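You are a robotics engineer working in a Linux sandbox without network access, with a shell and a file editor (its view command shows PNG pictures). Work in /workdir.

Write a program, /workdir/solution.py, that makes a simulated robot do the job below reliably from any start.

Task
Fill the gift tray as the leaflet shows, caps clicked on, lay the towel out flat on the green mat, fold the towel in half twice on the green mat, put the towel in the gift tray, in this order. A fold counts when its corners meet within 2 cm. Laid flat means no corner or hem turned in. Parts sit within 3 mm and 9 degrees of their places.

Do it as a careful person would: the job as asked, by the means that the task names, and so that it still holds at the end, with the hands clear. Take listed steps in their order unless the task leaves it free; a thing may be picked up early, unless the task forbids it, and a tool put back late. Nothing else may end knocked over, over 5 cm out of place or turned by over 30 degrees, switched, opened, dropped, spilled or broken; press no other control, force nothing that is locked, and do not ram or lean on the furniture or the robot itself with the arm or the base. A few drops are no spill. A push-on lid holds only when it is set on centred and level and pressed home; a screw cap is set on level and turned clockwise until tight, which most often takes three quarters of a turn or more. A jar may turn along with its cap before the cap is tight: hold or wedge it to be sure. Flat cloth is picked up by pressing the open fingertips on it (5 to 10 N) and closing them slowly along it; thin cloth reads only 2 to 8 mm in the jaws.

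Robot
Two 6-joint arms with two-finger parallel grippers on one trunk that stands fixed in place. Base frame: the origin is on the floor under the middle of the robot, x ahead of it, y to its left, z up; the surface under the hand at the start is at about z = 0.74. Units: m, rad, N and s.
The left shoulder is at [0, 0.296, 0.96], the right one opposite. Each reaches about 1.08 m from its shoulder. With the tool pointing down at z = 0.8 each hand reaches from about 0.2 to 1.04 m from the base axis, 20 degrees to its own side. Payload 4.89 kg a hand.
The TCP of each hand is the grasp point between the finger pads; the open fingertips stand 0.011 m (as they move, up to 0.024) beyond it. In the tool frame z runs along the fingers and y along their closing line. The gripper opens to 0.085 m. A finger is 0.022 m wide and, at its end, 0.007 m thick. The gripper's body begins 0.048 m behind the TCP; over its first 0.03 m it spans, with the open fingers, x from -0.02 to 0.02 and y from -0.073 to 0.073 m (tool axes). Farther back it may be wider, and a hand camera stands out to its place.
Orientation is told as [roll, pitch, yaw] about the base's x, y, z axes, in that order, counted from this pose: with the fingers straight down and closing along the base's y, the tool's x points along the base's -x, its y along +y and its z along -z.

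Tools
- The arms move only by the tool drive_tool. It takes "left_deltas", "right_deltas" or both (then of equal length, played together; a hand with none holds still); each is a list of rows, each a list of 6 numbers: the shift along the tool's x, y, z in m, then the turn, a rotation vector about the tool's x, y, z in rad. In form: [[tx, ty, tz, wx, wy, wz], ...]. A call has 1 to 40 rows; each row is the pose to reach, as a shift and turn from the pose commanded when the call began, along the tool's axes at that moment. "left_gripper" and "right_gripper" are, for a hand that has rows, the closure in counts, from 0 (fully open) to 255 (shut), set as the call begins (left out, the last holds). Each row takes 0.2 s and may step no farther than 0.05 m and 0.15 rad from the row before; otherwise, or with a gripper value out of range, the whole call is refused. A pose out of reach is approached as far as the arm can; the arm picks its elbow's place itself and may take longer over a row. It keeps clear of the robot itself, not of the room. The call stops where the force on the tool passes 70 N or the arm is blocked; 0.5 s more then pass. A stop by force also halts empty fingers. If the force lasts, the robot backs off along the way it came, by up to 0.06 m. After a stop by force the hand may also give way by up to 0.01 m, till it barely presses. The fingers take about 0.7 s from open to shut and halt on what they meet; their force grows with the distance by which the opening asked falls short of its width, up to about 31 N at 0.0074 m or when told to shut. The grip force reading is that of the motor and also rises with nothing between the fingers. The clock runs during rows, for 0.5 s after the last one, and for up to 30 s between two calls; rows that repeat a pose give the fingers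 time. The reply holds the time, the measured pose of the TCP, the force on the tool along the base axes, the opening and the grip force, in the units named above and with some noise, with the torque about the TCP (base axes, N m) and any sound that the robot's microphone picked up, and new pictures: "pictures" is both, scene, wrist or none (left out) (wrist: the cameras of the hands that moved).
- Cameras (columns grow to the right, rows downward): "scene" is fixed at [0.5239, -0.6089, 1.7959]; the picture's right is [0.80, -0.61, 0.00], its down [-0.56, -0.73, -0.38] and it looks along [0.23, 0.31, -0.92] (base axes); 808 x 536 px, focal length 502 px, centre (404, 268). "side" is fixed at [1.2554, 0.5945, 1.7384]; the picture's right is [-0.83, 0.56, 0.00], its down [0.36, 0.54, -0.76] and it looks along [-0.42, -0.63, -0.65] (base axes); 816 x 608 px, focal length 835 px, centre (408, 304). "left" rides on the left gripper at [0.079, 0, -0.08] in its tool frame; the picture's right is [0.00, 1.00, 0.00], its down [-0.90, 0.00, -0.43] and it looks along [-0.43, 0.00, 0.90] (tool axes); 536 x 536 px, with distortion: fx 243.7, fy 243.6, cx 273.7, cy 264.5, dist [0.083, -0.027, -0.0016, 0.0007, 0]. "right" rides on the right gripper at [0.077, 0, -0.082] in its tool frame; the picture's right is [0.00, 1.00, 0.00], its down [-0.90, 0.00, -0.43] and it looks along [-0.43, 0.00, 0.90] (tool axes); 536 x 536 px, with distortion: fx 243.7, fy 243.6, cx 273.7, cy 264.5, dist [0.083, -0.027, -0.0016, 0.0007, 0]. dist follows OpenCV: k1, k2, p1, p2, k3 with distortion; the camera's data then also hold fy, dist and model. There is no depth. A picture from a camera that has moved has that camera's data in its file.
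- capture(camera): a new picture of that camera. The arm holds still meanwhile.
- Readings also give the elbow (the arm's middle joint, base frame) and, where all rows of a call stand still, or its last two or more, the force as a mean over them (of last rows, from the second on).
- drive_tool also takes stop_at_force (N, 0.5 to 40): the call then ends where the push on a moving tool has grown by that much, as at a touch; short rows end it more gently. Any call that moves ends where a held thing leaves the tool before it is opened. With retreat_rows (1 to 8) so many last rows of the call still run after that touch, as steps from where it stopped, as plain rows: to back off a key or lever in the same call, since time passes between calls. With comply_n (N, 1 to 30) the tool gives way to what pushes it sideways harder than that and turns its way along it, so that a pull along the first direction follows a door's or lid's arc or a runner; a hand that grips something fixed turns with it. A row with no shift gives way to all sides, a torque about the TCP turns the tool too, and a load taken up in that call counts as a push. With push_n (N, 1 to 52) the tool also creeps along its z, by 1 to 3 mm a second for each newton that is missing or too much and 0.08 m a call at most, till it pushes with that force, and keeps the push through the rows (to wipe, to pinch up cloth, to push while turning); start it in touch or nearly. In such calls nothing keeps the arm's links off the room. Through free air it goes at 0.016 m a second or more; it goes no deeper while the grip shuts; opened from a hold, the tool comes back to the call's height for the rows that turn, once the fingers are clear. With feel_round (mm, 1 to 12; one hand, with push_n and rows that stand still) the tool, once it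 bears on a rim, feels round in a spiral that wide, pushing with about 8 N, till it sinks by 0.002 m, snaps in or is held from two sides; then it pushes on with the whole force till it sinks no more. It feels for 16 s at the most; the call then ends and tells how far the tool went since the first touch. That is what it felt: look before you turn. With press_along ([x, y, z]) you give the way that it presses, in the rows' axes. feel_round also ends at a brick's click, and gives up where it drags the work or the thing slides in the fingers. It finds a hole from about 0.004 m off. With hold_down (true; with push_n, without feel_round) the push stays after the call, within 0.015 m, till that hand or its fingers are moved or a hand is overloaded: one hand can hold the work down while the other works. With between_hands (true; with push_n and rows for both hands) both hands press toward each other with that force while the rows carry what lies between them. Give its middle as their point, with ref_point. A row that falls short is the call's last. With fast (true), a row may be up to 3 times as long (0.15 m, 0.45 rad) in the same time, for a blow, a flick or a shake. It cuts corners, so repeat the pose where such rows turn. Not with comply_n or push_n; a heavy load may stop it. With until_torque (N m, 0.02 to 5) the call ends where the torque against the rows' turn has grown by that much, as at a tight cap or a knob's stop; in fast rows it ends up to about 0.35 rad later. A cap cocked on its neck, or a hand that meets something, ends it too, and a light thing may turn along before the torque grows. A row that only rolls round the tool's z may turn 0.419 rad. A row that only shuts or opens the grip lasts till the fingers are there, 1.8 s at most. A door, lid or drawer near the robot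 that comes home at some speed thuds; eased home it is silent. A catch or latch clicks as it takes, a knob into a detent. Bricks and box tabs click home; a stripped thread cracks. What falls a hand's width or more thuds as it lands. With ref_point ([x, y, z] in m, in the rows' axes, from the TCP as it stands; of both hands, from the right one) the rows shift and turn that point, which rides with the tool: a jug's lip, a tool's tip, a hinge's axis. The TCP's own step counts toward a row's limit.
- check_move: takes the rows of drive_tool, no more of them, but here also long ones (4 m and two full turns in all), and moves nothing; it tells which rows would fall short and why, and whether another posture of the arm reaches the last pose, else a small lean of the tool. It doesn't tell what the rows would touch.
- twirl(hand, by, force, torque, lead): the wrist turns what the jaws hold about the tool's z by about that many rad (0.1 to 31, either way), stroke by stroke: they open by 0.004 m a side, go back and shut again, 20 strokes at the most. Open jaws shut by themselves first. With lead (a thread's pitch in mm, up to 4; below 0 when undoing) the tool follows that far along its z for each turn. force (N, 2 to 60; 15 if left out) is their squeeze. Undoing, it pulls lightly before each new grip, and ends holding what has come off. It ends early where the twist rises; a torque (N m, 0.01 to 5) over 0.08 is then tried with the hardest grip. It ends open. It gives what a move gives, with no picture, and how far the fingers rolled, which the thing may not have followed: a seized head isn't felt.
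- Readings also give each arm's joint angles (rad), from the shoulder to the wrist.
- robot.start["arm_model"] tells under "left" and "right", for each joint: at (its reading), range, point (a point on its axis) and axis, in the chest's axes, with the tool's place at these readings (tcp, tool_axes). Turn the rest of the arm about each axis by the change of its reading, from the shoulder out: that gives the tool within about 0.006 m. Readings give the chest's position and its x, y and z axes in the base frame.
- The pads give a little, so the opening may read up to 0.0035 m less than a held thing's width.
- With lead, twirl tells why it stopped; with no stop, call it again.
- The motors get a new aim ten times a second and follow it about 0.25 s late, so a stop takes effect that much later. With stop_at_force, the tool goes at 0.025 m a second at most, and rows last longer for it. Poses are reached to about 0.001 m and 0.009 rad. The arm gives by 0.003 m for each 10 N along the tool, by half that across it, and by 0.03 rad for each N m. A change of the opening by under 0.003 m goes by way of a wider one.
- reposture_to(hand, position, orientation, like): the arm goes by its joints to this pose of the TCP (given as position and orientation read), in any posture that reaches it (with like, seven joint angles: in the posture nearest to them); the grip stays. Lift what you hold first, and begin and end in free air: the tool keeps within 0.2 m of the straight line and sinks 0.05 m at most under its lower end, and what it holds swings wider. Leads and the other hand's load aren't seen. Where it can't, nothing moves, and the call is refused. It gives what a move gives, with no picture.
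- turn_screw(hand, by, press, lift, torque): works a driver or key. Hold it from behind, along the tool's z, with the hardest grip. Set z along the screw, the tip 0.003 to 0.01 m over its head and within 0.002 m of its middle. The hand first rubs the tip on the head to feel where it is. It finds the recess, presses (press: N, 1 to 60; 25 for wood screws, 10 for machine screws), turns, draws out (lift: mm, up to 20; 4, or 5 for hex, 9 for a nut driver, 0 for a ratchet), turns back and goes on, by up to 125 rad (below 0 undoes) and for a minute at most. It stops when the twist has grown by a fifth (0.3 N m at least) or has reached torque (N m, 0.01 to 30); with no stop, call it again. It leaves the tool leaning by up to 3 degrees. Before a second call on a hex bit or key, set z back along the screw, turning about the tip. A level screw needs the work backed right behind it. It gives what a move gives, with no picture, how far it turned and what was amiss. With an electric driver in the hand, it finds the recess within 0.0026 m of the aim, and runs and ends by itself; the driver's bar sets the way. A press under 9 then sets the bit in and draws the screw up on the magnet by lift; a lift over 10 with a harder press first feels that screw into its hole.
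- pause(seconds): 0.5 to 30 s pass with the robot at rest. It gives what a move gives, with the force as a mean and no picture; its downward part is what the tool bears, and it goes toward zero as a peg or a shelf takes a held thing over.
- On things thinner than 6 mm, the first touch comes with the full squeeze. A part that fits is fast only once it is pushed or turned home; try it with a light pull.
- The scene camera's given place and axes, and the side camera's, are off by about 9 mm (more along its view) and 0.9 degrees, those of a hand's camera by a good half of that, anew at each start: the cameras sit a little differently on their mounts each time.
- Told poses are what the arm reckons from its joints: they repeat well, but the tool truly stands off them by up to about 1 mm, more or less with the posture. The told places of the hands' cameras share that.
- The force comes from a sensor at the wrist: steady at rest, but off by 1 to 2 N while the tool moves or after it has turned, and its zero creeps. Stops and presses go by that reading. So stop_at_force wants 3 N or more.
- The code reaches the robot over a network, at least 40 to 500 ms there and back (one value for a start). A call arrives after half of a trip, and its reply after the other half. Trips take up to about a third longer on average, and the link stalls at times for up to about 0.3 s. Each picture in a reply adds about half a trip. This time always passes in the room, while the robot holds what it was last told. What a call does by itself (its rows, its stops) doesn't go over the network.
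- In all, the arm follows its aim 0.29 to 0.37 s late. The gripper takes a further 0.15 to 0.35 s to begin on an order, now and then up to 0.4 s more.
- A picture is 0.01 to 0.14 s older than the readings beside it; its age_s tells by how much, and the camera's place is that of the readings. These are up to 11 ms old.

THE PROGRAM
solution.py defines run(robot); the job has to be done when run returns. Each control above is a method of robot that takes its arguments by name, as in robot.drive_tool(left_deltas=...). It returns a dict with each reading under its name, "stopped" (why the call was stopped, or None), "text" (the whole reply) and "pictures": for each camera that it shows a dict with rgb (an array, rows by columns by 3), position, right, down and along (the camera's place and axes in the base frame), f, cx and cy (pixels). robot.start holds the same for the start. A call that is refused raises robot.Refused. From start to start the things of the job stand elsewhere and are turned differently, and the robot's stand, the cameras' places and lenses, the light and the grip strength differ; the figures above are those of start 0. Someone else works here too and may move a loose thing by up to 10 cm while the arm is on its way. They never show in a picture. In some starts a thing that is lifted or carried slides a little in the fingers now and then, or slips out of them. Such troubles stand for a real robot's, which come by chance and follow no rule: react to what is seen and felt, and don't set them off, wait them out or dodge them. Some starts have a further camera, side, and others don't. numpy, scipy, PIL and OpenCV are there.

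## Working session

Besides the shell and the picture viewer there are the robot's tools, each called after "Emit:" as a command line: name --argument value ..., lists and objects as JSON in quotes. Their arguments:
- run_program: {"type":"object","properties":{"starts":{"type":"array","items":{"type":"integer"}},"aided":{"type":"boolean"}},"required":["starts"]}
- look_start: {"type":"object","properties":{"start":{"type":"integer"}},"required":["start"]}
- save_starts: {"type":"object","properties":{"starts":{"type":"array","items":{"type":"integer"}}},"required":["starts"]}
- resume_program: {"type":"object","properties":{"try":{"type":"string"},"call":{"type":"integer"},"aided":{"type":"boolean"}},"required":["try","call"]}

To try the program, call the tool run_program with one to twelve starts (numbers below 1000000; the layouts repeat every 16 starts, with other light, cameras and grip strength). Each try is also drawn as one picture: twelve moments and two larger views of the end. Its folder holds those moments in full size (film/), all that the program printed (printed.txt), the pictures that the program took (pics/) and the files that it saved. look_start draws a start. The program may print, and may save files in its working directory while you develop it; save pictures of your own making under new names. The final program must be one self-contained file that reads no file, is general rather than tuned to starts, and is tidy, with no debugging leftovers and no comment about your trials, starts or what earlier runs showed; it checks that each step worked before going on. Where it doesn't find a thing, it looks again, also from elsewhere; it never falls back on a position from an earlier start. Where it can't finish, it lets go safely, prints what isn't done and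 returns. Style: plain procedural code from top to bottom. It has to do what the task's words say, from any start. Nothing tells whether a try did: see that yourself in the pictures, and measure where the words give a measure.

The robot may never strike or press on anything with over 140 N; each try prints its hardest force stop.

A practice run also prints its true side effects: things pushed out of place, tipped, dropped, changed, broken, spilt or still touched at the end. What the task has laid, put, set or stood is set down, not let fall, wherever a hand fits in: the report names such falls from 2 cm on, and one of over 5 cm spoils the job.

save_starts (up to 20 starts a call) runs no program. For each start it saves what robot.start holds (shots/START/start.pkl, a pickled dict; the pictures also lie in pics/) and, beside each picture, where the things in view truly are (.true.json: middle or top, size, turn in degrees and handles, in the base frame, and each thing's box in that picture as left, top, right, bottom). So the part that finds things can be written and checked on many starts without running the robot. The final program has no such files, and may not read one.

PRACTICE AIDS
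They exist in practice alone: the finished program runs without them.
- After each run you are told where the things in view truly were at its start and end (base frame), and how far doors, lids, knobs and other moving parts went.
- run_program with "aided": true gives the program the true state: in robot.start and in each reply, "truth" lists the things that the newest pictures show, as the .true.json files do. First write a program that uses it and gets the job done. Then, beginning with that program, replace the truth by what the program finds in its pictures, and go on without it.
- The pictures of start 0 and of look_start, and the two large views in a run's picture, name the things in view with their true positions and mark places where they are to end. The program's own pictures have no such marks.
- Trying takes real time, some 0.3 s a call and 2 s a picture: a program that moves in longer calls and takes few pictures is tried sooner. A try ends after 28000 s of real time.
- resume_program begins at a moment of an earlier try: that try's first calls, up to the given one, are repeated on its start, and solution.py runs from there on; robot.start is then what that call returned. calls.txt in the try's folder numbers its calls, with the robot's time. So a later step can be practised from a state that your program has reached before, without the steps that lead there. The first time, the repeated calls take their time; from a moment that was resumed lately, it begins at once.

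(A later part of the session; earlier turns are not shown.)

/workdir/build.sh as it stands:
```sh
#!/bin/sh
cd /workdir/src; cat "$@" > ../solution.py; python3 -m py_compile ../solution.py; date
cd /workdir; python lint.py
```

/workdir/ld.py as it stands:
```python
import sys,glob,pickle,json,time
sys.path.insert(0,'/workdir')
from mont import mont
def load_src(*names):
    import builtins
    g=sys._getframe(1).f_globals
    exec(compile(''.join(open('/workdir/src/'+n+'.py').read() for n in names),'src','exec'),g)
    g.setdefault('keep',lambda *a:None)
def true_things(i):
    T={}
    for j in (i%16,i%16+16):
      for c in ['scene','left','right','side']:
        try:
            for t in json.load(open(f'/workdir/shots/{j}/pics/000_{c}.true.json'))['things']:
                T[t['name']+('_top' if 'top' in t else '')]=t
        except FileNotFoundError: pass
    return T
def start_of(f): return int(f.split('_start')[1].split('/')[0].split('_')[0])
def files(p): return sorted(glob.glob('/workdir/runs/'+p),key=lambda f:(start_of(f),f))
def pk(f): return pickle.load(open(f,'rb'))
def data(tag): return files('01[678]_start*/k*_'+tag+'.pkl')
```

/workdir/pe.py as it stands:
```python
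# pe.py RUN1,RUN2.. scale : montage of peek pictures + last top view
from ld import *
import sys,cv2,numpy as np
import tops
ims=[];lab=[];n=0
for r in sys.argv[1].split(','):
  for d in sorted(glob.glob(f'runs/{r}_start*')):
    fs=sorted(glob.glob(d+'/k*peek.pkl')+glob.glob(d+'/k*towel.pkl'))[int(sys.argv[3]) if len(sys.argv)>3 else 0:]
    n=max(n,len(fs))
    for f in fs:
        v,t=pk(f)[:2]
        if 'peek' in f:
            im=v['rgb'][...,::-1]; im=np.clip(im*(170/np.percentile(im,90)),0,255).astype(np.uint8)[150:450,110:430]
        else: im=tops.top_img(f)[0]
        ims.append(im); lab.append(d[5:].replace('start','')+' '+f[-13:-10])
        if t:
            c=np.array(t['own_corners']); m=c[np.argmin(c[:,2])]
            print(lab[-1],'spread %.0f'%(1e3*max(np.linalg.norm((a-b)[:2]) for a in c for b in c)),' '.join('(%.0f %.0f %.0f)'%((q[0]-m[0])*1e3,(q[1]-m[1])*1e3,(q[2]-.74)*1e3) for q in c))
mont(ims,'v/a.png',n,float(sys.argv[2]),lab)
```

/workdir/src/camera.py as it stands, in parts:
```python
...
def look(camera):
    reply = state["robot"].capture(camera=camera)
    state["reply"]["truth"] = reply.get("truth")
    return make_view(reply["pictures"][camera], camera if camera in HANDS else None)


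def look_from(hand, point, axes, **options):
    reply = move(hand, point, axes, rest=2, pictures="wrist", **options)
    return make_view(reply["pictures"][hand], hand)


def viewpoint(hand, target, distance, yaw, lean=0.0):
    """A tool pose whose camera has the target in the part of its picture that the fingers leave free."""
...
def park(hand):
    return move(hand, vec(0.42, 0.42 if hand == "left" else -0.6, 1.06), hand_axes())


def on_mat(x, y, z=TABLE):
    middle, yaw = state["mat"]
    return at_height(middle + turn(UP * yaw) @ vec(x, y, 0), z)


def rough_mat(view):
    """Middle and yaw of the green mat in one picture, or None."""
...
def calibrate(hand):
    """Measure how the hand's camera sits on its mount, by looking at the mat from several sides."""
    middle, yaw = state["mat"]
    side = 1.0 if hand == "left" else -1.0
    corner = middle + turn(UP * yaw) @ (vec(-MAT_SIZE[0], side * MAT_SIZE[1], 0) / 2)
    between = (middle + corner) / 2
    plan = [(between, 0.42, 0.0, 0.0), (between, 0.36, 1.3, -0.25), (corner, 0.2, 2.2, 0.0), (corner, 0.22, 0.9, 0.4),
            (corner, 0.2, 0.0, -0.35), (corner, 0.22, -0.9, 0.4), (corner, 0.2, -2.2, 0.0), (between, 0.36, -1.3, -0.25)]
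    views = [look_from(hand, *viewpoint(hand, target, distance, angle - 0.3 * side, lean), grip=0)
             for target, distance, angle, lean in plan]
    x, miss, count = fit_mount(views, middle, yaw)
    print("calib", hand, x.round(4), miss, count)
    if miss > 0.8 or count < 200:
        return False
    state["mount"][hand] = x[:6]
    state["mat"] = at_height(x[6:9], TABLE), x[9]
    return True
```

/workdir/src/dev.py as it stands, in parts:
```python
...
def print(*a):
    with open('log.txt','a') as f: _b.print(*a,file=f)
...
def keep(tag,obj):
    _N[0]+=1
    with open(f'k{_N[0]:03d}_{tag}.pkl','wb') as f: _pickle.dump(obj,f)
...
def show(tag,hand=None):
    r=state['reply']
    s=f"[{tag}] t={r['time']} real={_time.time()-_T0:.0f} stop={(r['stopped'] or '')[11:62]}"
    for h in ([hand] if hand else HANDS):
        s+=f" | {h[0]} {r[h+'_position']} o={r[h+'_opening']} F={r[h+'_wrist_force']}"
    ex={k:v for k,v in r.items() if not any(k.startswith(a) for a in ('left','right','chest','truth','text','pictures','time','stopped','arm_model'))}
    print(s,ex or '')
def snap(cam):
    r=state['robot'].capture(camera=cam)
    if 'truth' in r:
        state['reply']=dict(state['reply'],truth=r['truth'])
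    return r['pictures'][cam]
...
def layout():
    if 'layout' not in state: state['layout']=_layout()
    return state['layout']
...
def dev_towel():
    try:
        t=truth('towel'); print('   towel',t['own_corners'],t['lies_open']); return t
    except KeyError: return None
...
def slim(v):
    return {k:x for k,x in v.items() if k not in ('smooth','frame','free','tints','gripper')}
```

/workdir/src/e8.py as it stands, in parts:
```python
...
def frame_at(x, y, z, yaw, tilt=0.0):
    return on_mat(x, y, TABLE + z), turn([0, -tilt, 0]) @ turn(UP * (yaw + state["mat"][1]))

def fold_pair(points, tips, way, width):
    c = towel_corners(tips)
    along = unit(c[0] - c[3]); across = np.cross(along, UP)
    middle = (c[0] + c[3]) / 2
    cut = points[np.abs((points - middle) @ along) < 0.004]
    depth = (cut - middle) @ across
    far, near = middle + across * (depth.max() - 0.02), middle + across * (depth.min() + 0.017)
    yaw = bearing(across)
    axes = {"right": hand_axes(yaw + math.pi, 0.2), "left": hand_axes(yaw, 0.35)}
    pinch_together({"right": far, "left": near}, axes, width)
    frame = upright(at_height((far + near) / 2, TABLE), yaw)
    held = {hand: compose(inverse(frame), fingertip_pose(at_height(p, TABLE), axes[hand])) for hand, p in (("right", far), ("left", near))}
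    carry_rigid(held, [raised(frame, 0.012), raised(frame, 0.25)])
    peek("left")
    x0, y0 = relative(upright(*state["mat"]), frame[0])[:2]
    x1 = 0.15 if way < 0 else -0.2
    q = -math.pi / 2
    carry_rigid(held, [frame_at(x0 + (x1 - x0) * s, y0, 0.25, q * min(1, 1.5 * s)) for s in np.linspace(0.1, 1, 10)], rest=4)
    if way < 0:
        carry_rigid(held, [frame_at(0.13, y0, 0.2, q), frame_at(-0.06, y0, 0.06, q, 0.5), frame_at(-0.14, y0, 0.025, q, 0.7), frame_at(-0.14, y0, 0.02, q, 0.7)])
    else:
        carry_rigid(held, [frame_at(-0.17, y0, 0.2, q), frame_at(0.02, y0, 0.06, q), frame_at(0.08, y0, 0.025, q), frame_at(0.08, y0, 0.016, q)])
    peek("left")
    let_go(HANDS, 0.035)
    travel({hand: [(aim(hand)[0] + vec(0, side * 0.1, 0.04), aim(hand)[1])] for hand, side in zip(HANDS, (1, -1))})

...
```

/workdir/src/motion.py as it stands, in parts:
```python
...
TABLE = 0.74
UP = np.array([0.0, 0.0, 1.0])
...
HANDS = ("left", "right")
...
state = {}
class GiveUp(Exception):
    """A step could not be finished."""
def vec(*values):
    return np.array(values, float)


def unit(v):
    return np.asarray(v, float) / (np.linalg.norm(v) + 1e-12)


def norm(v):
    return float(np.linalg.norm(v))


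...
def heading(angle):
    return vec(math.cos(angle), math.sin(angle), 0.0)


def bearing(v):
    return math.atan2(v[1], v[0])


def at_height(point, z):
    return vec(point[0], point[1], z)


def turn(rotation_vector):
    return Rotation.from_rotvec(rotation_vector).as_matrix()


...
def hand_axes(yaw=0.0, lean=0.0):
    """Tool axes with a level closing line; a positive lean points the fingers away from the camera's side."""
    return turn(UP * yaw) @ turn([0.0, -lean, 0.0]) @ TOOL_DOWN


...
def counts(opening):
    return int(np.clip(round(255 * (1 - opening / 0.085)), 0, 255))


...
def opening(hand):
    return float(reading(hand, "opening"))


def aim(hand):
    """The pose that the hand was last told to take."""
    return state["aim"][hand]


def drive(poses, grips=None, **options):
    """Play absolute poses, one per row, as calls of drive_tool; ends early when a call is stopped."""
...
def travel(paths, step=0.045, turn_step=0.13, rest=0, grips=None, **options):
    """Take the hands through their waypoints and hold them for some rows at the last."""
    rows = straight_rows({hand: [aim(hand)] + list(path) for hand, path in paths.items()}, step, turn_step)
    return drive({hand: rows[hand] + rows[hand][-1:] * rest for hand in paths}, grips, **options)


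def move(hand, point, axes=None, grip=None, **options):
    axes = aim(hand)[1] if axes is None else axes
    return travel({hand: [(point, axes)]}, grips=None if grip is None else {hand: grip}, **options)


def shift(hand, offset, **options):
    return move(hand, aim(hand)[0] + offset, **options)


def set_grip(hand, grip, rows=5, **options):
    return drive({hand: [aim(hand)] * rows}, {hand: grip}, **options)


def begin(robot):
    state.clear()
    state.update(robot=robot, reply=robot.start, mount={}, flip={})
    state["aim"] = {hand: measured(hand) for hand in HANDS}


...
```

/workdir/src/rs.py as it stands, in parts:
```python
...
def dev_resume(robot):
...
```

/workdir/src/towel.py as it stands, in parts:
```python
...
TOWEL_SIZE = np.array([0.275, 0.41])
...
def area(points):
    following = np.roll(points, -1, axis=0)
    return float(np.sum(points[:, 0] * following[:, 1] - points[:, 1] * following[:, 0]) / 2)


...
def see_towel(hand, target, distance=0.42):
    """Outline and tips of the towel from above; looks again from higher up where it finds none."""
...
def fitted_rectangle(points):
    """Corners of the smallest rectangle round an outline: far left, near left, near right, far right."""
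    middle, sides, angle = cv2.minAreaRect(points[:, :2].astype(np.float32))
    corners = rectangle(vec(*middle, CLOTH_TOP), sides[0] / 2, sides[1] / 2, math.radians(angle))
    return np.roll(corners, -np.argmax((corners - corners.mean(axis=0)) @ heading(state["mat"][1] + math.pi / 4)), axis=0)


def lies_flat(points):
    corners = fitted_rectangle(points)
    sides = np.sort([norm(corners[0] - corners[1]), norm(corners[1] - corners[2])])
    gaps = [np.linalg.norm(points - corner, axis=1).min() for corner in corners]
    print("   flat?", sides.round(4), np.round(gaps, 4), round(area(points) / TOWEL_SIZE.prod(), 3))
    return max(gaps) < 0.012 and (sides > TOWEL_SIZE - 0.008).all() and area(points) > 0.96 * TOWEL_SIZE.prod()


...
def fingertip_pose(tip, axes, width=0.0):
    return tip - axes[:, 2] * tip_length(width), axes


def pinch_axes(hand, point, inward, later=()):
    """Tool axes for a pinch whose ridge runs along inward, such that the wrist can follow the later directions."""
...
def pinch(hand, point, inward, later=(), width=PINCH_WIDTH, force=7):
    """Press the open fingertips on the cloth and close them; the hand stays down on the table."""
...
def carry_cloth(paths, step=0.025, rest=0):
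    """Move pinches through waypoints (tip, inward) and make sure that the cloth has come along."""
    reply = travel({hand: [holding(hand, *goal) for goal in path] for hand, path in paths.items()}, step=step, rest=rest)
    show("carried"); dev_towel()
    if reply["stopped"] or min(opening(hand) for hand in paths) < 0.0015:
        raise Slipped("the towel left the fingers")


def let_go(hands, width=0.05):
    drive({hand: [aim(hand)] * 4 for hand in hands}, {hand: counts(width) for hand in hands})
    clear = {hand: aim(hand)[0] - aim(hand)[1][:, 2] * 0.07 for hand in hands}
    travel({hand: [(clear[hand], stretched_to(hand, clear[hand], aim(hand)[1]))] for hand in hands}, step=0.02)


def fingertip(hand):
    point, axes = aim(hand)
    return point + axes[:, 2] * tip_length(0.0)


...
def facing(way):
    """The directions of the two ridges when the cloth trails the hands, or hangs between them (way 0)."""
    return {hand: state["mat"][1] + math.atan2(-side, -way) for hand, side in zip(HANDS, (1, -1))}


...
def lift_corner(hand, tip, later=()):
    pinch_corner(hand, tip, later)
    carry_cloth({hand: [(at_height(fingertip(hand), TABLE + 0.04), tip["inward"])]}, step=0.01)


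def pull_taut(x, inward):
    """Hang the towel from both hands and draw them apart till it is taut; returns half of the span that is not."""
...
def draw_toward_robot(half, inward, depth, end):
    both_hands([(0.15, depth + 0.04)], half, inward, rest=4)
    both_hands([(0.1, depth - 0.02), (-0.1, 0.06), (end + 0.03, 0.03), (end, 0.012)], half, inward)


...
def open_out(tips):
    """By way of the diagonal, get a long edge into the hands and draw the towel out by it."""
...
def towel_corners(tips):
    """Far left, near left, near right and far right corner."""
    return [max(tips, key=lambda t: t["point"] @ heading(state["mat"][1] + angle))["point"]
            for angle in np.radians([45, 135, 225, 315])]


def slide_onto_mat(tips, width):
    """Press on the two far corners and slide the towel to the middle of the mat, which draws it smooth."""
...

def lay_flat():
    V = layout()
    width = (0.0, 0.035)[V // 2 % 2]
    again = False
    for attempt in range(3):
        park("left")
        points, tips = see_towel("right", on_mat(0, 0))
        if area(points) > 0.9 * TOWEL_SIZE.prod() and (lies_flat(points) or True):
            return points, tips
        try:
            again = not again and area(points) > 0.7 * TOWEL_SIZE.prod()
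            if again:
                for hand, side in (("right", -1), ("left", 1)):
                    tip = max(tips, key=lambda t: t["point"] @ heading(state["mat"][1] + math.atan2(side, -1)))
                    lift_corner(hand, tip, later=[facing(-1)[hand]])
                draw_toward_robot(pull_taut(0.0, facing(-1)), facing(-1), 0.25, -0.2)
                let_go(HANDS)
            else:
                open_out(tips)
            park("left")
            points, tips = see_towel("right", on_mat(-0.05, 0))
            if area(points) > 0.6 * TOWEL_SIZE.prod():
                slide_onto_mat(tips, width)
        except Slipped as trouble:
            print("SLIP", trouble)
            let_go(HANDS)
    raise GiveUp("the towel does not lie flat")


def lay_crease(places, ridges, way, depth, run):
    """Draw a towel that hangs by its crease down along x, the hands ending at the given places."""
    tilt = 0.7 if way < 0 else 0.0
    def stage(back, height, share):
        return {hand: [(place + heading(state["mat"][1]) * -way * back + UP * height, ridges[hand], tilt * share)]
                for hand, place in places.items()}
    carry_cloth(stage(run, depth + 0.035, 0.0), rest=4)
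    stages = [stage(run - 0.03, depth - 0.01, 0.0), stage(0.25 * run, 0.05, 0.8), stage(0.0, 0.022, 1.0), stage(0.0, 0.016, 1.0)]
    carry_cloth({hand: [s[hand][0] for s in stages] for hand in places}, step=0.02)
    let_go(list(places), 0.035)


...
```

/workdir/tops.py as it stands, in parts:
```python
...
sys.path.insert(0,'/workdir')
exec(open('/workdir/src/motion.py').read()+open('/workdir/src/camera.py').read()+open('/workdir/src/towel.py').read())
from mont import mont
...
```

Emit:
resume_program --try "013_start9" --call 85 --aided true

```text
start 9: the program ran to its end; ended at 306 s after 16 calls; force stops 0; side effects: none; picture: runs/031_start9/film.png
truly, at the start (base frame, m): cork insert middle [0.856, -0.736, 0.762], turned -150.0 degrees; mist bottle middle [0.671, -0.598, 0.791], turned -3.0 degrees; balm tin middle [0.617, -0.568, 0.767], turned 59.0 degrees; gift case middle [0.987, -0.568, 0.749], turned 160.0 degrees; gift card middle [0.637, -0.635, 0.777], turned -180.0 degrees; mist cap middle [0.59, -0.638, 0.753], turned -82.0 degrees; balm lid middle [0.702, -0.754, 0.746], turned 153.0 degrees; towel middle [0.815, -0.017, 0.76], its own corners [[0.709, -0.053, 0.757], [0.699, 0.033, 0.743], [0.747, 0.031, 0.752], [0.891, -0.101, 0.746]], 26% lying open; green mat top [0.775, -0.04, 0.74], turned 90.0 degrees; gift tray top [0.753, -0.395, 0.746], turned -90.0 degrees; gift board middle [0.785, -0.6, 0.75], turned -180.0 degrees
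truly, at the end (base frame, m): cork insert middle [0.856, -0.736, 0.762], turned -150.0 degrees; mist bottle middle [0.671, -0.598, 0.791], turned -3.0 degrees; balm tin middle [0.617, -0.568, 0.767], turned 59.0 degrees; gift case middle [0.987, -0.568, 0.749], turned 160.0 degrees; gift card middle [0.637, -0.635, 0.777], turned -180.0 degrees; mist cap middle [0.59, -0.638, 0.753], turned -82.0 degrees; balm lid middle [0.702, -0.754, 0.746], turned 153.0 degrees; towel middle [0.901, -0.034, 0.774], its own corners [[0.916, -0.081, 0.742], [0.931, -0.098, 0.743], [0.885, -0.099, 0.743], [0.907, -0.083, 0.744]], 14% lying open; green mat top [0.775, -0.04, 0.74], turned 90.0 degrees; gift tray top [0.753, -0.395, 0.746], turned -90.0 degrees; gift leaflet middle [1.082, -0.249, 0.873], turned -90.0 degrees
```

```bash
cd /workdir; python pe.py 031 0.9 0; grep -hE "^\[" runs/031*/log.txt | cut -c1-220
```

```text
031_9 001 spread 418 (0 0 3) (7 1 9) (7 -415 7) (-1 -417 3)
031_9 k00 spread 33 (0 0 50) (16 10 65) (5 -15 59) (-5 -15 50)
031_9 k00 spread 31 (0 0 3) (14 -14 16) (-12 -10 13) (-14 -1 3)
031_9 004 spread 46 (0 0 2) (15 -17 3) (-31 -18 3) (-9 -2 4)
[over] t=268.6 real=11 stop= | l [0.4209, 0.4197, 1.0583] o=0.0352 F=[1.4, -1.0, 5.7] | r [0.7717, -0.0365, 0.7805] o=0.0547 F=[-0.5, -1.7, -0.6] 
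[over] t=272.6 real=14 stop= | l [0.6589, -0.0379, 0.7811] o=0.055 F=[1.5, -1.9, 5.3] | r [0.7717, -0.037, 0.7805] o=0.0547 F=[-0.4, -1.2, -0.5] 
[pinched] t=280.1 real=38 stop= | l [0.6594, -0.0383, 0.7704] o=0.0083 F=[0.9, -1.3, 7.7] | r [0.7722, -0.0366, 0.7714] o=0.0093 F=[-1.8, -0.8, 7.0] 
[carried] t=283.6 real=51 stop= | l [0.6577, -0.0387, 1.0085] o=0.0083 F=[0.2, 0.0, -1.2] | r [0.7721, -0.0376, 1.0095] o=0.009 F=[-1.0, 0.6, 0.0] 
[carried] t=289.2 real=72 stop= | l [0.8835, 0.0213, 1.007] o=0.0077 F=[-0.3, 1.8, -6.1] | r [0.8917, -0.0934, 1.0087] o=0.0083 F=[0.6, 0.7, 0.2] 
[carried] t=291.4 real=82 stop= | l [0.8985, 0.0223, 0.9698] o=0.0077 F=[-0.4, 1.8, -6.1] | r [0.9057, -0.0927, 0.9642] o=0.0083 F=[0.1, 1.2, 0.2] 
```

View /workdir/v/a.png

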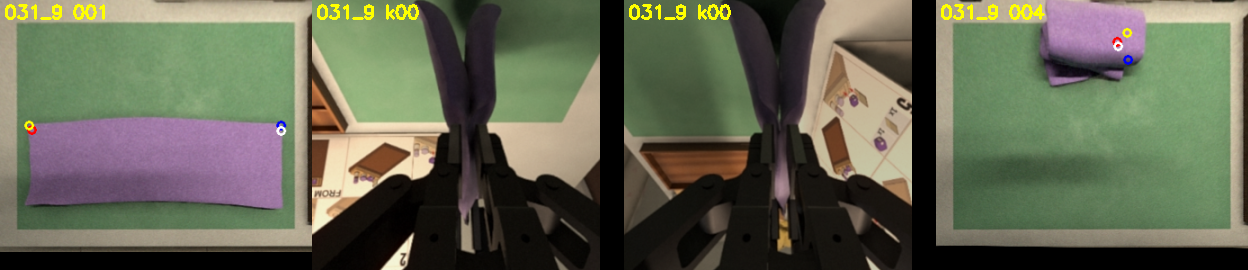

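```bash
cd /workdir && python - <<'E'
s=open('src/dev.py').read()
s=s.replace("""stop={(r['stopped'] or '')[11:62]}\"""","""stop={(r['stopped'] or '')[:90]}\"""")
s=s.replace("""    print(s,ex or '')""","""    odd=[l for l in r.get('text','').split('\\n') if l and not l.startswith(('left_','right_','chest','time','truth'))]
    print(s,ex or '',' / '.join(odd)[:300] if not r['stopped'] else '')""")
open('src/dev.py','w').write(s)
s=open('src/e8.py').read()
s=s.replace("frame_at(x0 + (x1 - x0) * s, y0, 0.25, q * min(1, 1.5 * s))","frame_at(x0 + (x1 - x0) * s, y0, 0.25, q * min(1, 1.5 * s), 0.4 * s * (way < 0))")
s=s.replace("frame_at(0.13, y0, 0.2, q), frame_at(-0.06, y0, 0.06, q, 0.5)","frame_at(0.13, y0, 0.2, q, 0.4), frame_at(-0.06, y0, 0.06, q, 0.6)")
open('src/e8.py','w').write(s)
E
./build.sh motion.py camera.py shapes.py towel.py dev.py rs.py e8.py; python - <<'E'
import pickle
s=pickle.load(open('/workdir/shots/0/start.pkl','rb'))
print([j['range'] for j in s['arm_model']['right']['joints']] if 'joints' in s['arm_model']['right'] else s['arm_model']['right'].keys())
E
```

```text
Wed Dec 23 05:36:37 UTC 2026
dict_keys(['at', 'range', 'point', 'axis', 'slides', 'tcp', 'tool_axes'])
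```

Emit:
resume_program --try "013_start9" --call 85 --aided true

```text
start 9: the program ran to its end; ended at 309 s after 16 calls; force stops 0; side effects: none; picture: runs/032_start9/film.png
truly, at the start (base frame, m): cork insert middle [0.856, -0.736, 0.762], turned -150.0 degrees; mist bottle middle [0.671, -0.598, 0.791], turned -3.0 degrees; balm tin middle [0.617, -0.568, 0.767], turned 59.0 degrees; gift case middle [0.987, -0.568, 0.749], turned 160.0 degrees; gift card middle [0.637, -0.635, 0.777], turned -180.0 degrees; mist cap middle [0.59, -0.638, 0.753], turned -82.0 degrees; balm lid middle [0.702, -0.754, 0.746], turned 153.0 degrees; towel middle [0.815, -0.017, 0.76], its own corners [[0.709, -0.053, 0.757], [0.699, 0.033, 0.743], [0.747, 0.031, 0.752], [0.891, -0.101, 0.746]], 26% lying open; green mat top [0.775, -0.04, 0.74], turned 90.0 degrees; gift tray top [0.753, -0.395, 0.746], turned -90.0 degrees; gift board middle [0.785, -0.6, 0.75], turned -180.0 degrees
truly, at the end (base frame, m): cork insert middle [0.856, -0.736, 0.762], turned -150.0 degrees; mist bottle middle [0.671, -0.598, 0.791], turned -3.0 degrees; balm tin middle [0.617, -0.568, 0.767], turned 59.0 degrees; gift case middle [0.987, -0.568, 0.749], turned 160.0 degrees; gift card middle [0.637, -0.635, 0.777], turned -180.0 degrees; mist cap middle [0.59, -0.638, 0.753], turned -82.0 degrees; balm lid middle [0.702, -0.754, 0.746], turned 153.0 degrees; towel middle [0.724, -0.041, 0.752], its own corners [[0.83, -0.096, 0.747], [0.814, -0.119, 0.753], [0.81, -0.101, 0.743], [0.826, -0.1, 0.743]], 27% lying open; green mat top [0.775, -0.04, 0.74], turned 90.0 degrees; gift tray top [0.753, -0.395, 0.746], turned -90.0 degrees; gift leaflet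 middle [1.082, -0.249, 0.873], turned -90.0 degrees
```

Emit:
resume_program --try "013_start11" --call 85 --aided true

```text
start 11: the program ran to its end; ended at 280 s after 16 calls; force stops 0; side effects: none; picture: runs/033_start11/film.png
truly, at the start (base frame, m): cork insert middle [0.909, -0.732, 0.763], turned -82.0 degrees; mist bottle middle [0.769, -0.582, 0.791], turned -145.0 degrees; balm tin middle [0.812, -0.735, 0.756], turned 88.0 degrees; gift case middle [0.916, -0.545, 0.76], turned -49.0 degrees; gift card middle [0.712, -0.65, 0.777], turned -175.0 degrees; mist cap middle [1.043, -0.599, 0.756], turned -27.0 degrees; balm lid middle [0.7, -0.59, 0.757], turned -97.0 degrees; towel middle [0.808, -0.038, 0.761], its own corners [[0.73, -0.099, 0.773], [0.678, -0.036, 0.743], [0.732, -0.021, 0.754], [0.894, -0.12, 0.743]], 29% lying open; green mat top [0.825, -0.04, 0.74], turned 90.0 degrees; gift tray top [0.803, -0.395, 0.746], turned -90.0 degrees
truly, at the end (base frame, m): cork insert middle [0.909, -0.732, 0.763], turned -82.0 degrees; mist bottle middle [0.769, -0.582, 0.791], turned -145.0 degrees; balm tin middle [0.812, -0.735, 0.756], turned 88.0 degrees; gift case middle [0.916, -0.545, 0.76], turned -49.0 degrees; gift card middle [0.712, -0.65, 0.777], turned -175.0 degrees; mist cap middle [1.043, -0.599, 0.756], turned -27.0 degrees; balm lid middle [0.7, -0.59, 0.757], turned -97.0 degrees; towel middle [0.816, -0.04, 0.754], its own corners [[0.742, -0.09, 0.743], [0.747, -0.103, 0.747], [0.704, -0.103, 0.755], [0.704, -0.09, 0.744]], 26% lying open; green mat top [0.825, -0.04, 0.74], turned 90.0 degrees; gift tray top [0.803, -0.395, 0.746], turned -90.0 degrees
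```

```bash
cd /workdir; python pe.py 032,033 0.9 0; grep -hE "^\[(pin|car)" runs/03[23]*/log.txt | cut -c1-420
```

```text
032_9 001 spread 418 (0 0 3) (7 1 9) (7 -415 7) (-1 -417 3)
032_9 k00 spread 33 (0 0 50) (17 14 67) (7 -14 60) (-2 -13 51)
032_9 k00 spread 29 (21 5 7) (4 -18 13) (0 0 3) (16 1 3)
032_9 004 spread 28 (20 5 7) (4 -18 13) (0 0 3) (16 1 3)
033_11 001 spread 417 (0 0 3) (5 0 10) (5 -415 17) (-1 -417 4)
033_11 k00 spread 125 (0 0 3) (5 -2 7) (15 -122 14) (8 -125 4)
033_11 k00 spread 44 (0 0 3) (5 -13 6) (-37 -16 14) (-38 -2 4)
033_11 004 spread 45 (0 0 3) (5 -13 7) (-38 -13 15) (-38 0 4)
[pinched] t=280.0 real=47 stop= | l [0.6594, -0.0388, 0.7707] o=0.008 F=[1.1, -1.1, 7.4] | r [0.7728, -0.0368, 0.7713] o=0.0093 F=[-1.4, -0.7, 7.2]  left joints allow a turn about the tool's z of: [3.491, -2.443] / right joints allow a turn about the tool's z of: [5.76, -0.175]
[carried] t=283.7 real=63 stop= | l [0.6579, -0.0392, 1.0082] o=0.008 F=[1.9, 0.0, -1.3] | r [0.772, -0.0371, 1.0101] o=0.009 F=[-2.2, 0.2, 0.0]  left joints allow a turn about the tool's z of: [3.491, -2.443] / right joints allow a turn about the tool's z of: [5.76, -0.175]
[carried] t=289.4 real=87 stop= | l [0.9155, 0.0208, 1.0062] o=0.007 F=[-0.6, 2.4, -5.6] | r [0.9158, -0.0923, 1.0079] o=0.008 F=[-0.7, 0.3, -0.5]  left joints allow a turn about the tool's z of: [1.571, -4.363] / right joints allow a turn about the tool's z of: [4.363, -1.571]
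[carried] t=294.8 real=114 stop= | l [0.6197, 0.0214, 0.7738] o=0.0067 F=[-0.6, 1.1, -3.6] | r [0.619, -0.0942, 0.7758] o=0.008 F=[-0.8, 2.4, 1.2]  left joints allow a turn about the tool's z of: [1.745, -4.189] / right joints allow a turn about the tool's z of: [4.363, -1.571]
[pinched] t=255.0 real=41 stop= | l [0.712, -0.0396, 0.7704] o=0.0076 F=[2.1, -1.3, 8.2] | r [0.8242, -0.0386, 0.7716] o=0.0068 F=[-0.9, -0.3, 6.9]  left joints allow a turn about the tool's z of: [3.491, -2.443] / right joints allow a turn about the tool's z of: [5.934, -0.175]
[carried] t=257.4 real=51 stop= | l [0.7088, -0.0395, 0.9286] o=0.0076 F=[2.3, -0.1, -1.2] | r [0.8225, -0.0401, 0.9208] o=0.0068 F=[-1.9, 0.2, -0.2]  right hand out of reach, approached as far as the arm can: row 9 (row 9: joint 3 at its end (1 is at the shoulder); short by 0.008 m and 0.0 rad) / left joints allow a turn about the tool's z of: [3.491, -2.443] / right joints allow a turn about the tool's z of: [5.934
[carried] t=259.2 real=59 stop= | l [0.6966, -0.0261, 1.0122] o=0.0072 F=[1.8, 0.0, -1.2] | r [0.8077, -0.053, 1.0042] o=0.0068 F=[-1.8, 0.2, -0.4]  right hand out of reach, approached as far as the arm can: row 5 (row 5: joint 3 at its end (1 is at the shoulder); short by 0.01 m and 0.017 rad) / left joints allow a turn about the tool's z of: [3.142, -2.793] / right joints allow a turn about the tool's z of: [5.585,
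[carried] t=265.5 real=84 stop= | l [0.9021, 0.0195, 0.7808] o=0.0072 F=[-1.2, -2.5, 4.0] | r [0.9038, -0.0951, 0.7807] o=0.0064 F=[-0.9, 0.1, 3.1]  left joints allow a turn about the tool's z of: [1.571, -4.363] / right joints allow a turn about the tool's z of: [4.363, -1.571]
```

View /workdir/v/a.png

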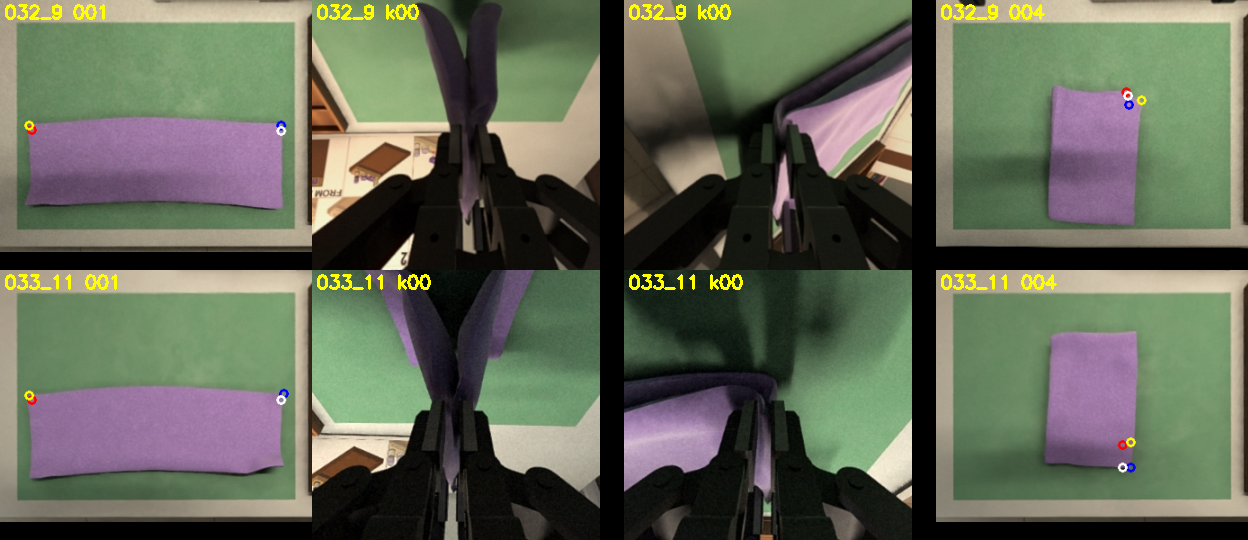

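```bash
cd /workdir
cat > src/e7.py <<'E'

def peek(hand, point):
    keep("peek", (slim(look(hand)), dev_towel(), point))

def fold_over(hand, corners, width, inset, tilt, short, side=0.06, slide=0.0):
    """corners: moving far, moving near, fixed near, fixed far"""
    way = unit(corners[3] - corners[0])
    across = np.cross(UP, way)
    start = corners[0] - across * side + way * inset
    end = corners[3] - across * side - way * (inset + short)
    if slide:
        state["flip"][hand], axes = pinch_axes(hand, start, bearing(across))
        travel({hand: [fingertip_pose(at_height(start, TABLE + z), axes, width) for z in (0.075, 0.018)]}, grips={hand: counts(width)})
        move(hand, *fingertip_pose(at_height(start, TABLE - 0.005), axes, width), step=0.004, stop_at_force=5)
        p = aim(hand)[0]
        drive({hand: [(p + way * slide * s, axes) for s in (0.2, 0.6, 1, 1)]}, {hand: 255}, push_n=7)
        show("pinched", hand)
        shift(hand, UP * 0.004)
        start = start + way * slide
    else:
        pinch(hand, start, bearing(across), width=width)
    path = []
    leg = end - start
    for s in np.linspace(0.1, 1.0, 10):
        tip = at_height(start + leg * s, TABLE + 0.026 + 0.3 * norm(leg) * math.sin(math.pi * s ** 0.8))
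        axes = turn(np.cross(UP, way) * tilt * s) @ hand_axes(bearing(across) + state["flip"][hand])
        path.append(fingertip_pose(tip, axes))
    travel({hand: path}, step=0.02, rest=2)
    show("folded", hand)
    peek(hand, end)
    set_grip(hand, counts(0.035), rows=4)
    peek(hand, end)
    move(hand, *fingertip_pose(at_height(end + way * 0.05, TABLE + 0.034), turn(np.cross(UP, way) * tilt * 0.5) @ hand_axes(bearing(across) + state["flip"][hand]), 0.035), step=0.01)
    move(hand, aim(hand)[0] + UP * 0.05, step=0.02)
    peek(hand, end)
    spot = corners[3] - across * 0.03 - way * 0.02
    axes = hand_axes(bearing(way) + math.pi)
    travel({hand: [fingertip_pose(at_height(spot, TABLE + z), axes, 0.03) for z in (0.08, 0.04)]}, grips={hand: counts(0.03)})
    move(hand, *fingertip_pose(at_height(spot, TABLE), axes, 0.03), step=0.004, stop_at_force=6)
    move(hand, aim(hand)[0] + UP * 0.05, step=0.02)

def run(robot):
    dev_resume(robot)
    V = {9: (0.04, 0.022, 0.7, 0.01), 11: (0.045, 0.02, 0.7, 0.01, 0.05, 0.015), 13: (0.04, 0.017, 0.7, 0.01)}[state["start"]]
    points, tips = see_towel("right", on_mat(-0.05, 0))
    fold_over("right", towel_corners(tips), *V)
    points, tips = see_towel("right", on_mat(-0.05, -0.1), 0.36)
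E
./build.sh motion.py camera.py shapes.py towel.py dev.py rs.py e7.py
```

```text
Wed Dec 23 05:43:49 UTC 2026
```

Emit:
resume_program --try "013_start9" --call 85 --aided true

```text
start 9: the program ran to its end; ended at 298 s after 16 calls; force stops 0; side effects: none; picture: runs/034_start9/film.png
truly, at the start (base frame, m): cork insert middle [0.856, -0.736, 0.762], turned -150.0 degrees; mist bottle middle [0.671, -0.598, 0.791], turned -3.0 degrees; balm tin middle [0.617, -0.568, 0.767], turned 59.0 degrees; gift case middle [0.987, -0.568, 0.749], turned 160.0 degrees; gift card middle [0.637, -0.635, 0.777], turned -180.0 degrees; mist cap middle [0.59, -0.638, 0.753], turned -82.0 degrees; balm lid middle [0.702, -0.754, 0.746], turned 153.0 degrees; towel middle [0.815, -0.017, 0.76], its own corners [[0.709, -0.053, 0.757], [0.699, 0.033, 0.743], [0.747, 0.031, 0.752], [0.891, -0.101, 0.746]], 26% lying open; green mat top [0.775, -0.04, 0.74], turned 90.0 degrees; gift tray top [0.753, -0.395, 0.746], turned -90.0 degrees; gift board middle [0.785, -0.6, 0.75], turned -180.0 degrees
truly, at the end (base frame, m): cork insert middle [0.856, -0.736, 0.762], turned -150.0 degrees; mist bottle middle [0.671, -0.598, 0.791], turned -3.0 degrees; balm tin middle [0.617, -0.568, 0.767], turned 59.0 degrees; gift case middle [0.987, -0.568, 0.749], turned 160.0 degrees; gift card middle [0.637, -0.635, 0.777], turned -180.0 degrees; mist cap middle [0.59, -0.638, 0.753], turned -82.0 degrees; balm lid middle [0.702, -0.754, 0.746], turned 153.0 degrees; towel middle [0.717, -0.153, 0.753], its own corners [[0.797, -0.114, 0.763], [0.77, -0.271, 0.757], [0.778, -0.263, 0.747], [0.77, -0.265, 0.743]], 27% lying open; green mat top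 [0.775, -0.04, 0.74], turned 90.0 degrees; gift tray top [0.753, -0.395, 0.746], turned -90.0 degrees; gift tray middle [0.785, -0.395, 0.752], turned -90.0 degrees; gift leaflet middle [1.082, -0.249, 0.873], turned -90.0 degrees
```

Emit:
resume_program --try "013_start11" --call 85 --aided true

```text
start 11: the program ran to its end; ended at 268 s after 16 calls; force stops 0; side effects: none; picture: runs/035_start11/film.png
truly, at the start (base frame, m): cork insert middle [0.909, -0.732, 0.763], turned -82.0 degrees; mist bottle middle [0.769, -0.582, 0.791], turned -145.0 degrees; balm tin middle [0.812, -0.735, 0.756], turned 88.0 degrees; gift case middle [0.916, -0.545, 0.76], turned -49.0 degrees; gift card middle [0.712, -0.65, 0.777], turned -175.0 degrees; mist cap middle [1.043, -0.599, 0.756], turned -27.0 degrees; balm lid middle [0.7, -0.59, 0.757], turned -97.0 degrees; towel middle [0.808, -0.038, 0.761], its own corners [[0.73, -0.099, 0.773], [0.678, -0.036, 0.743], [0.732, -0.021, 0.754], [0.894, -0.12, 0.743]], 29% lying open; green mat top [0.825, -0.04, 0.74], turned 90.0 degrees; gift tray top [0.803, -0.395, 0.746], turned -90.0 degrees
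truly, at the end (base frame, m): cork insert middle [0.909, -0.732, 0.763], turned -82.0 degrees; mist bottle middle [0.769, -0.582, 0.791], turned -145.0 degrees; balm tin middle [0.812, -0.735, 0.756], turned 88.0 degrees; gift case middle [0.916, -0.545, 0.76], turned -49.0 degrees; gift card middle [0.712, -0.65, 0.777], turned -175.0 degrees; mist cap middle [1.043, -0.599, 0.756], turned -27.0 degrees; balm lid middle [0.7, -0.59, 0.757], turned -97.0 degrees; towel middle [0.766, -0.168, 0.753], its own corners [[0.817, -0.26, 0.771], [0.822, -0.277, 0.763], [0.831, -0.268, 0.755], [0.824, -0.27, 0.743]], 26% lying open; green mat top [0.825, -0.04, 0.74], turned 90.0 degrees; gift tray top [0.803, -0.396, 0.746], turned -90.0 degrees; gift tray middle [0.835, -0.396, 0.752], turned -90.0 degrees; gift leaflet middle [1.135, -0.282, 0.873], turned -93.0 degrees
```

Emit:
resume_program --try "013_start13" --call 79 --aided true

```text
start 13: the program ran to its end; ended at 282 s after 16 calls; force stops 0; side effects: none; picture: runs/036_start13/film.png
truly, at the start (base frame, m): cork insert middle [0.942, -0.686, 0.767], turned 3.0 degrees; mist bottle middle [0.752, -0.677, 0.791], turned -134.0 degrees; balm tin middle [0.804, -0.752, 0.756], turned 9.0 degrees; gift case middle [0.694, -0.602, 0.76], turned -19.0 degrees; gift card middle [0.62, -0.683, 0.777], turned 178.0 degrees; mist cap middle [0.648, -0.77, 0.751], turned -24.0 degrees; balm lid middle [0.781, -0.605, 0.757], turned 81.0 degrees; towel middle [0.787, -0.021, 0.761], its own corners [[0.695, -0.04, 0.772], [0.674, 0.039, 0.743], [0.737, 0.04, 0.749], [0.83, -0.132, 0.749]], 27% lying open; green mat top [0.775, -0.09, 0.74], turned 90.0 degrees; gift tray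 top [0.753, -0.445, 0.746], turned -90.0 degrees
truly, at the end (base frame, m): cork insert middle [0.942, -0.686, 0.767], turned 3.0 degrees; mist bottle middle [0.752, -0.677, 0.791], turned -134.0 degrees; balm tin middle [0.804, -0.752, 0.756], turned 9.0 degrees; gift case middle [0.694, -0.602, 0.76], turned -19.0 degrees; gift card middle [0.62, -0.683, 0.777], turned 178.0 degrees; mist cap middle [0.648, -0.77, 0.751], turned -24.0 degrees; balm lid middle [0.781, -0.605, 0.757], turned 81.0 degrees; towel middle [0.719, -0.198, 0.753], its own corners [[0.802, -0.184, 0.764], [0.782, -0.312, 0.769], [0.779, -0.305, 0.751], [0.771, -0.306, 0.743]], 27% lying open; green mat top [0.775, -0.09, 0.74], turned 90.0 degrees; gift tray top [0.754, -0.449, 0.746], turned -89.0 degrees; gift leaflet middle [1.082, -0.261, 0.873], turned -91.0 degrees; gift tray middle [0.786, -0.449, 0.752], turned -89.0 degrees
```

```bash
cd /workdir; python pe.py 034,035,036 0.9 1; grep -hE "pinched|folded" runs/03[456]*/log.txt | cut -c1-100
```

```text
034_9 k00 spread 152 (28 149 23) (-10 13 51) (9 2 7) (0 0 3)
034_9 k00 spread 154 (28 151 23) (-2 1 36) (8 3 7) (0 0 3)
034_9 k00 spread 159 (27 152 23) (1 -5 19) (8 2 7) (0 0 3)
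034_9 005 spread 159 (27 151 23) (0 -6 17) (8 2 7) (0 0 3)
035_11 k00 spread 47 (-9 46 31) (-8 40 45) (6 2 17) (0 0 5)
035_11 k00 spread 56 (-8 52 40) (-3 -4 34) (6 2 18) (0 0 5)
035_11 k00 spread 19 (-7 11 32) (-2 -7 24) (7 2 15) (0 0 3)
035_11 005 spread 18 (-7 10 31) (-2 -7 23) (7 2 15) (0 0 3)
036_13 k00 spread 121 (31 117 24) (-20 48 34) (7 1 15) (0 0 3)
036_13 k00 spread 128 (31 121 24) (10 -5 32) (8 1 12) (0 0 3)
036_13 k00 spread 129 (31 122 24) (10 -5 32) (8 1 12) (0 0 3)
036_13 005 spread 130 (31 122 24) (11 -6 29) (8 1 11) (0 0 3)
[pinched] t=269.6 real=18 stop= | r [0.7158, 0.15, 0.7695] o=0.0051 F=[0.7, -2.2, 7.1]  right joints
[folded] t=277.8 real=49 stop= | r [0.7146, -0.2305, 0.7783] o=0.0048 F=[2.0, -0.3, -0.4]  right joi
[pinched] t=244.5 real=31 stop= | r [0.774, 0.1369, 0.7712] o=0.0072 F=[0.2, 2.6, 7.2]  right joints
[folded] t=252.1 real=78 stop= | r [0.7757, -0.2364, 0.7808] o=0.0068 F=[-0.9, 1.4, 0.1]  right join
[pinched] t=253.1 real=37 stop= | r [0.7102, 0.1069, 0.77] o=0.0044 F=[1.2, -0.8, 6.6]  right joints
[folded] t=261.9 real=75 stop= | r [0.7144, -0.2874, 0.7792] o=0.004 F=[1.9, 2.0, 0.7]  right joints
```

View /workdir/v/a.png

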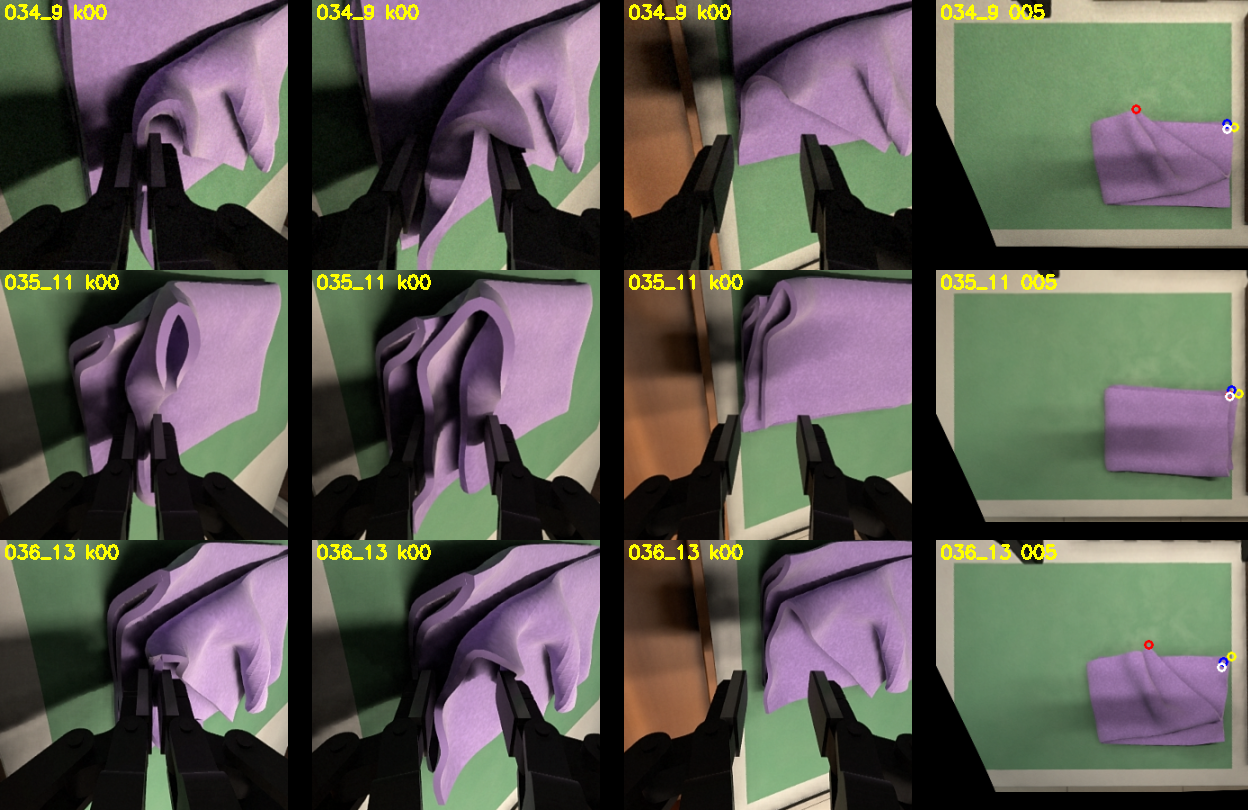

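```bash
cd /workdir
cp src/towel.py src/towel_old.py && python - <<'E'
s=open('/workdir/src/towel.py').read()
i=s.index('def lay_flat():')
s=s[:i]+'''def lay_flat():
    again = False
    for attempt in range(7):
        park("left")
        points, tips = see_towel("right", on_mat(0, 0))
        if lies_flat(points):
            return points, tips
        try:
            again = not again and area(points) > 0.7 * TOWEL_SIZE.prod()
            print("ATTEMPT", attempt, "again" if again else "open")
            if again:
                for hand, side in (("right", -1), ("left", 1)):
                    tip = max(tips, key=lambda t: t["point"] @ heading(state["mat"][1] + math.atan2(side, -1)))
                    lift_corner(hand, tip, later=[facing(-1)[hand]])
                draw_toward_robot(pull_taut(0.0, facing(-1)), facing(-1), 0.25, -0.2)
                let_go(HANDS)
            else:
                open_out(tips)
            park("left")
            points, tips = see_towel("right", on_mat(-0.05, 0))
            if area(points) > 0.6 * TOWEL_SIZE.prod():
                slide_onto_mat(tips, 0.035)
        except Slipped as trouble:
            print("SLIP", trouble)
            let_go(HANDS)
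    raise GiveUp("the towel does not lie flat")


def fold_lengthwise(tips):
    """Lift the towel by its long middle line and draw it down toward the robot."""
    skew = (0.15, 0.25)[layout() // 2 % 2]
    corners = towel_corners(tips)
    middles = {"left": (corners[0] + corners[1]) / 2, "right": (corners[2] + corners[3]) / 2}
    along = unit(middles["left"] - middles["right"])
    for hand, side in zip(HANDS, (1, -1)):
        point = middles[hand] - along * side * 0.02 + np.cross(along, UP) * 0.003
        pinch(hand, point, bearing(-along * side) + skew, width=0.055)
    half = norm(middles["left"] - middles["right"]) / 2 - 0.02
    ridges = facing(0)
    carry_cloth({hand: [(at_height(fingertip(hand), TABLE + 0.17), ridges[hand])] for hand in HANDS})
    for path, rest in (([(0.13, 0.17, 0.0)], 4), ([(0.1, 0.125, 0.0), (-0.06, 0.05, 0.56), (-0.12, 0.022, 0.7), (-0.12, 0.016, 0.7)], 0)):
        carry_cloth({hand: [(on_mat(x, 0.01 + side * half, TABLE + z), ridges[hand], tilt) for x, z, tilt in path]
                     for hand, side in zip(HANDS, (1, -1))}, step=0.02, rest=rest)
    let_go(HANDS, 0.035)
    park("left")


def fold_across(tips):
    """Take both layers at the left end of the strip and lay them on its right end."""
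    corners = towel_corners(tips)
    way = unit(corners[3] - corners[0])
    across = np.cross(UP, way)
    start = corners[0] - across * 0.06 + way * 0.032
    end = corners[3] - across * 0.06 - way * 0.036
    for width in (0.052, 0.06, 0.07):
        pinch("right", start, bearing(across), width=width)
        if opening("right") > 0.0062:
            break
        set_grip("right", counts(width), rows=6, push_n=2)
        let_go(["right"], width)

    def pose(tip, tilt):
        return fingertip_pose(tip, turn(across * tilt) @ hand_axes(bearing(across) + state["flip"]["right"]))

    arch = [pose(at_height(start + (end - start) * s, TABLE + 0.026 + 0.105 * math.sin(math.pi * s ** 0.8)), 0.55 * s)
            for s in np.linspace(0.1, 1.0, 10)]
    travel({"right": arch}, step=0.02, rest=2)
    show("folded", "right"); dev_towel()
    set_grip("right", counts(0.04), rows=4)
    travel({"right": [pose(at_height(end + way * 0.04, TABLE + 0.032), 0.2), pose(at_height(end + way * 0.04, TABLE + 0.09), 0.2)]}, step=0.012)


def put_in_tray(points, goal):
    V = layout() % 2
    corners = fitted_rectangle(points)
    inward = unit(corners[3] - corners[0])
    inset = (0.032, 0.02)[V]
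    point = (corners[0] + corners[1]) / 2 + inward * inset
    ridge = bearing(inward) + (math.pi / 2, 0.0)[V]
    final = state["mat"][1] + math.pi + (math.pi / 2, 0.0)[V]
    pinch("right", point, ridge, later=[final], width=(0.066, 0.06)[V])
    carry_cloth({"right": [(at_height(point + inward * 0.03, TABLE + 0.1), ridge), (at_height(point + inward * 0.14, TABLE + 0.25), ridge)]}, step=0.02)
    end = goal + vec(0.105 - inset, 0, 0)
    carry_cloth({"right": [(end + vec(-0.29, 0, 0.24), final)]}, rest=3)
    keep("peek", (slim(look("right")), dev_towel(), None))
    carry_cloth({"right": [(end + vec(-0.27, 0, 0.15), final), (end + vec(-0.08, 0, 0.06), final), (end + UP * 0.03, final), (end + UP * 0.02, final)]}, step=0.02)
    keep("peek", (slim(look("right")), dev_towel(), None))
    let_go(["right"], 0.05)
    view = look_from("right", *viewpoint("right", goal, 0.36, 0.0), grip=0)
    keep("towel", (view, dev_towel(), goal, None))
'''
s=s.replace('return max(gaps) < 0.012 and (sides > TOWEL_SIZE - 0.008).all() and area(points) > 0.96 * TOWEL_SIZE.prod()','return max(gaps) < 0.013 and (sides > TOWEL_SIZE - 0.003).all() and area(points) > 0.985 * TOWEL_SIZE.prod()')
open('/workdir/src/towel.py','w').write(s)
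open('/workdir/src/e3.py','w').write('''
def run(robot):
    begin(robot)
    park('left'); park('right')
    state['mat']=rough_mat(look('scene'))
    snap('scene'); layout()
    calibrate('left'); park('left')
    calibrate('right')
    try:
        points,tips=lay_flat()
        show('FLAT')
        fold_lengthwise(tips)
        points,tips=see_towel("right", on_mat(-0.05, 0))
        show('FOLD1')
        fold_across(tips)
        points,tips=see_towel("right", on_mat(-0.05, -0.1), 0.36)
        show('FOLD2')
        put_in_tray(points,on_mat(0.01-0.032,-0.355,0.746))
    except (GiveUp,Slipped) as e:
        print('GIVEUP',e)
''')
s=open('/workdir/src/dev.py').read()
s=s.replace("not l.startswith(('left_','right_','chest','time','truth'))","not l.startswith(('left_','right_','chest','time','truth')) and 'joints allow' not in l")
open('/workdir/src/dev.py','w').write(s)
s=open('/workdir/src/camera.py').read()
s=s.replace('print("calib", hand, x.round(4), miss, count)','print("calib", hand, "[" + " ".join("%.4f" % a for a in x) + "]", miss, count)')
open('/workdir/src/camera.py','w').write(s)
E
./build.sh motion.py camera.py shapes.py towel.py dev.py e3.py
```

```text
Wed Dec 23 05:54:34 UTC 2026
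```

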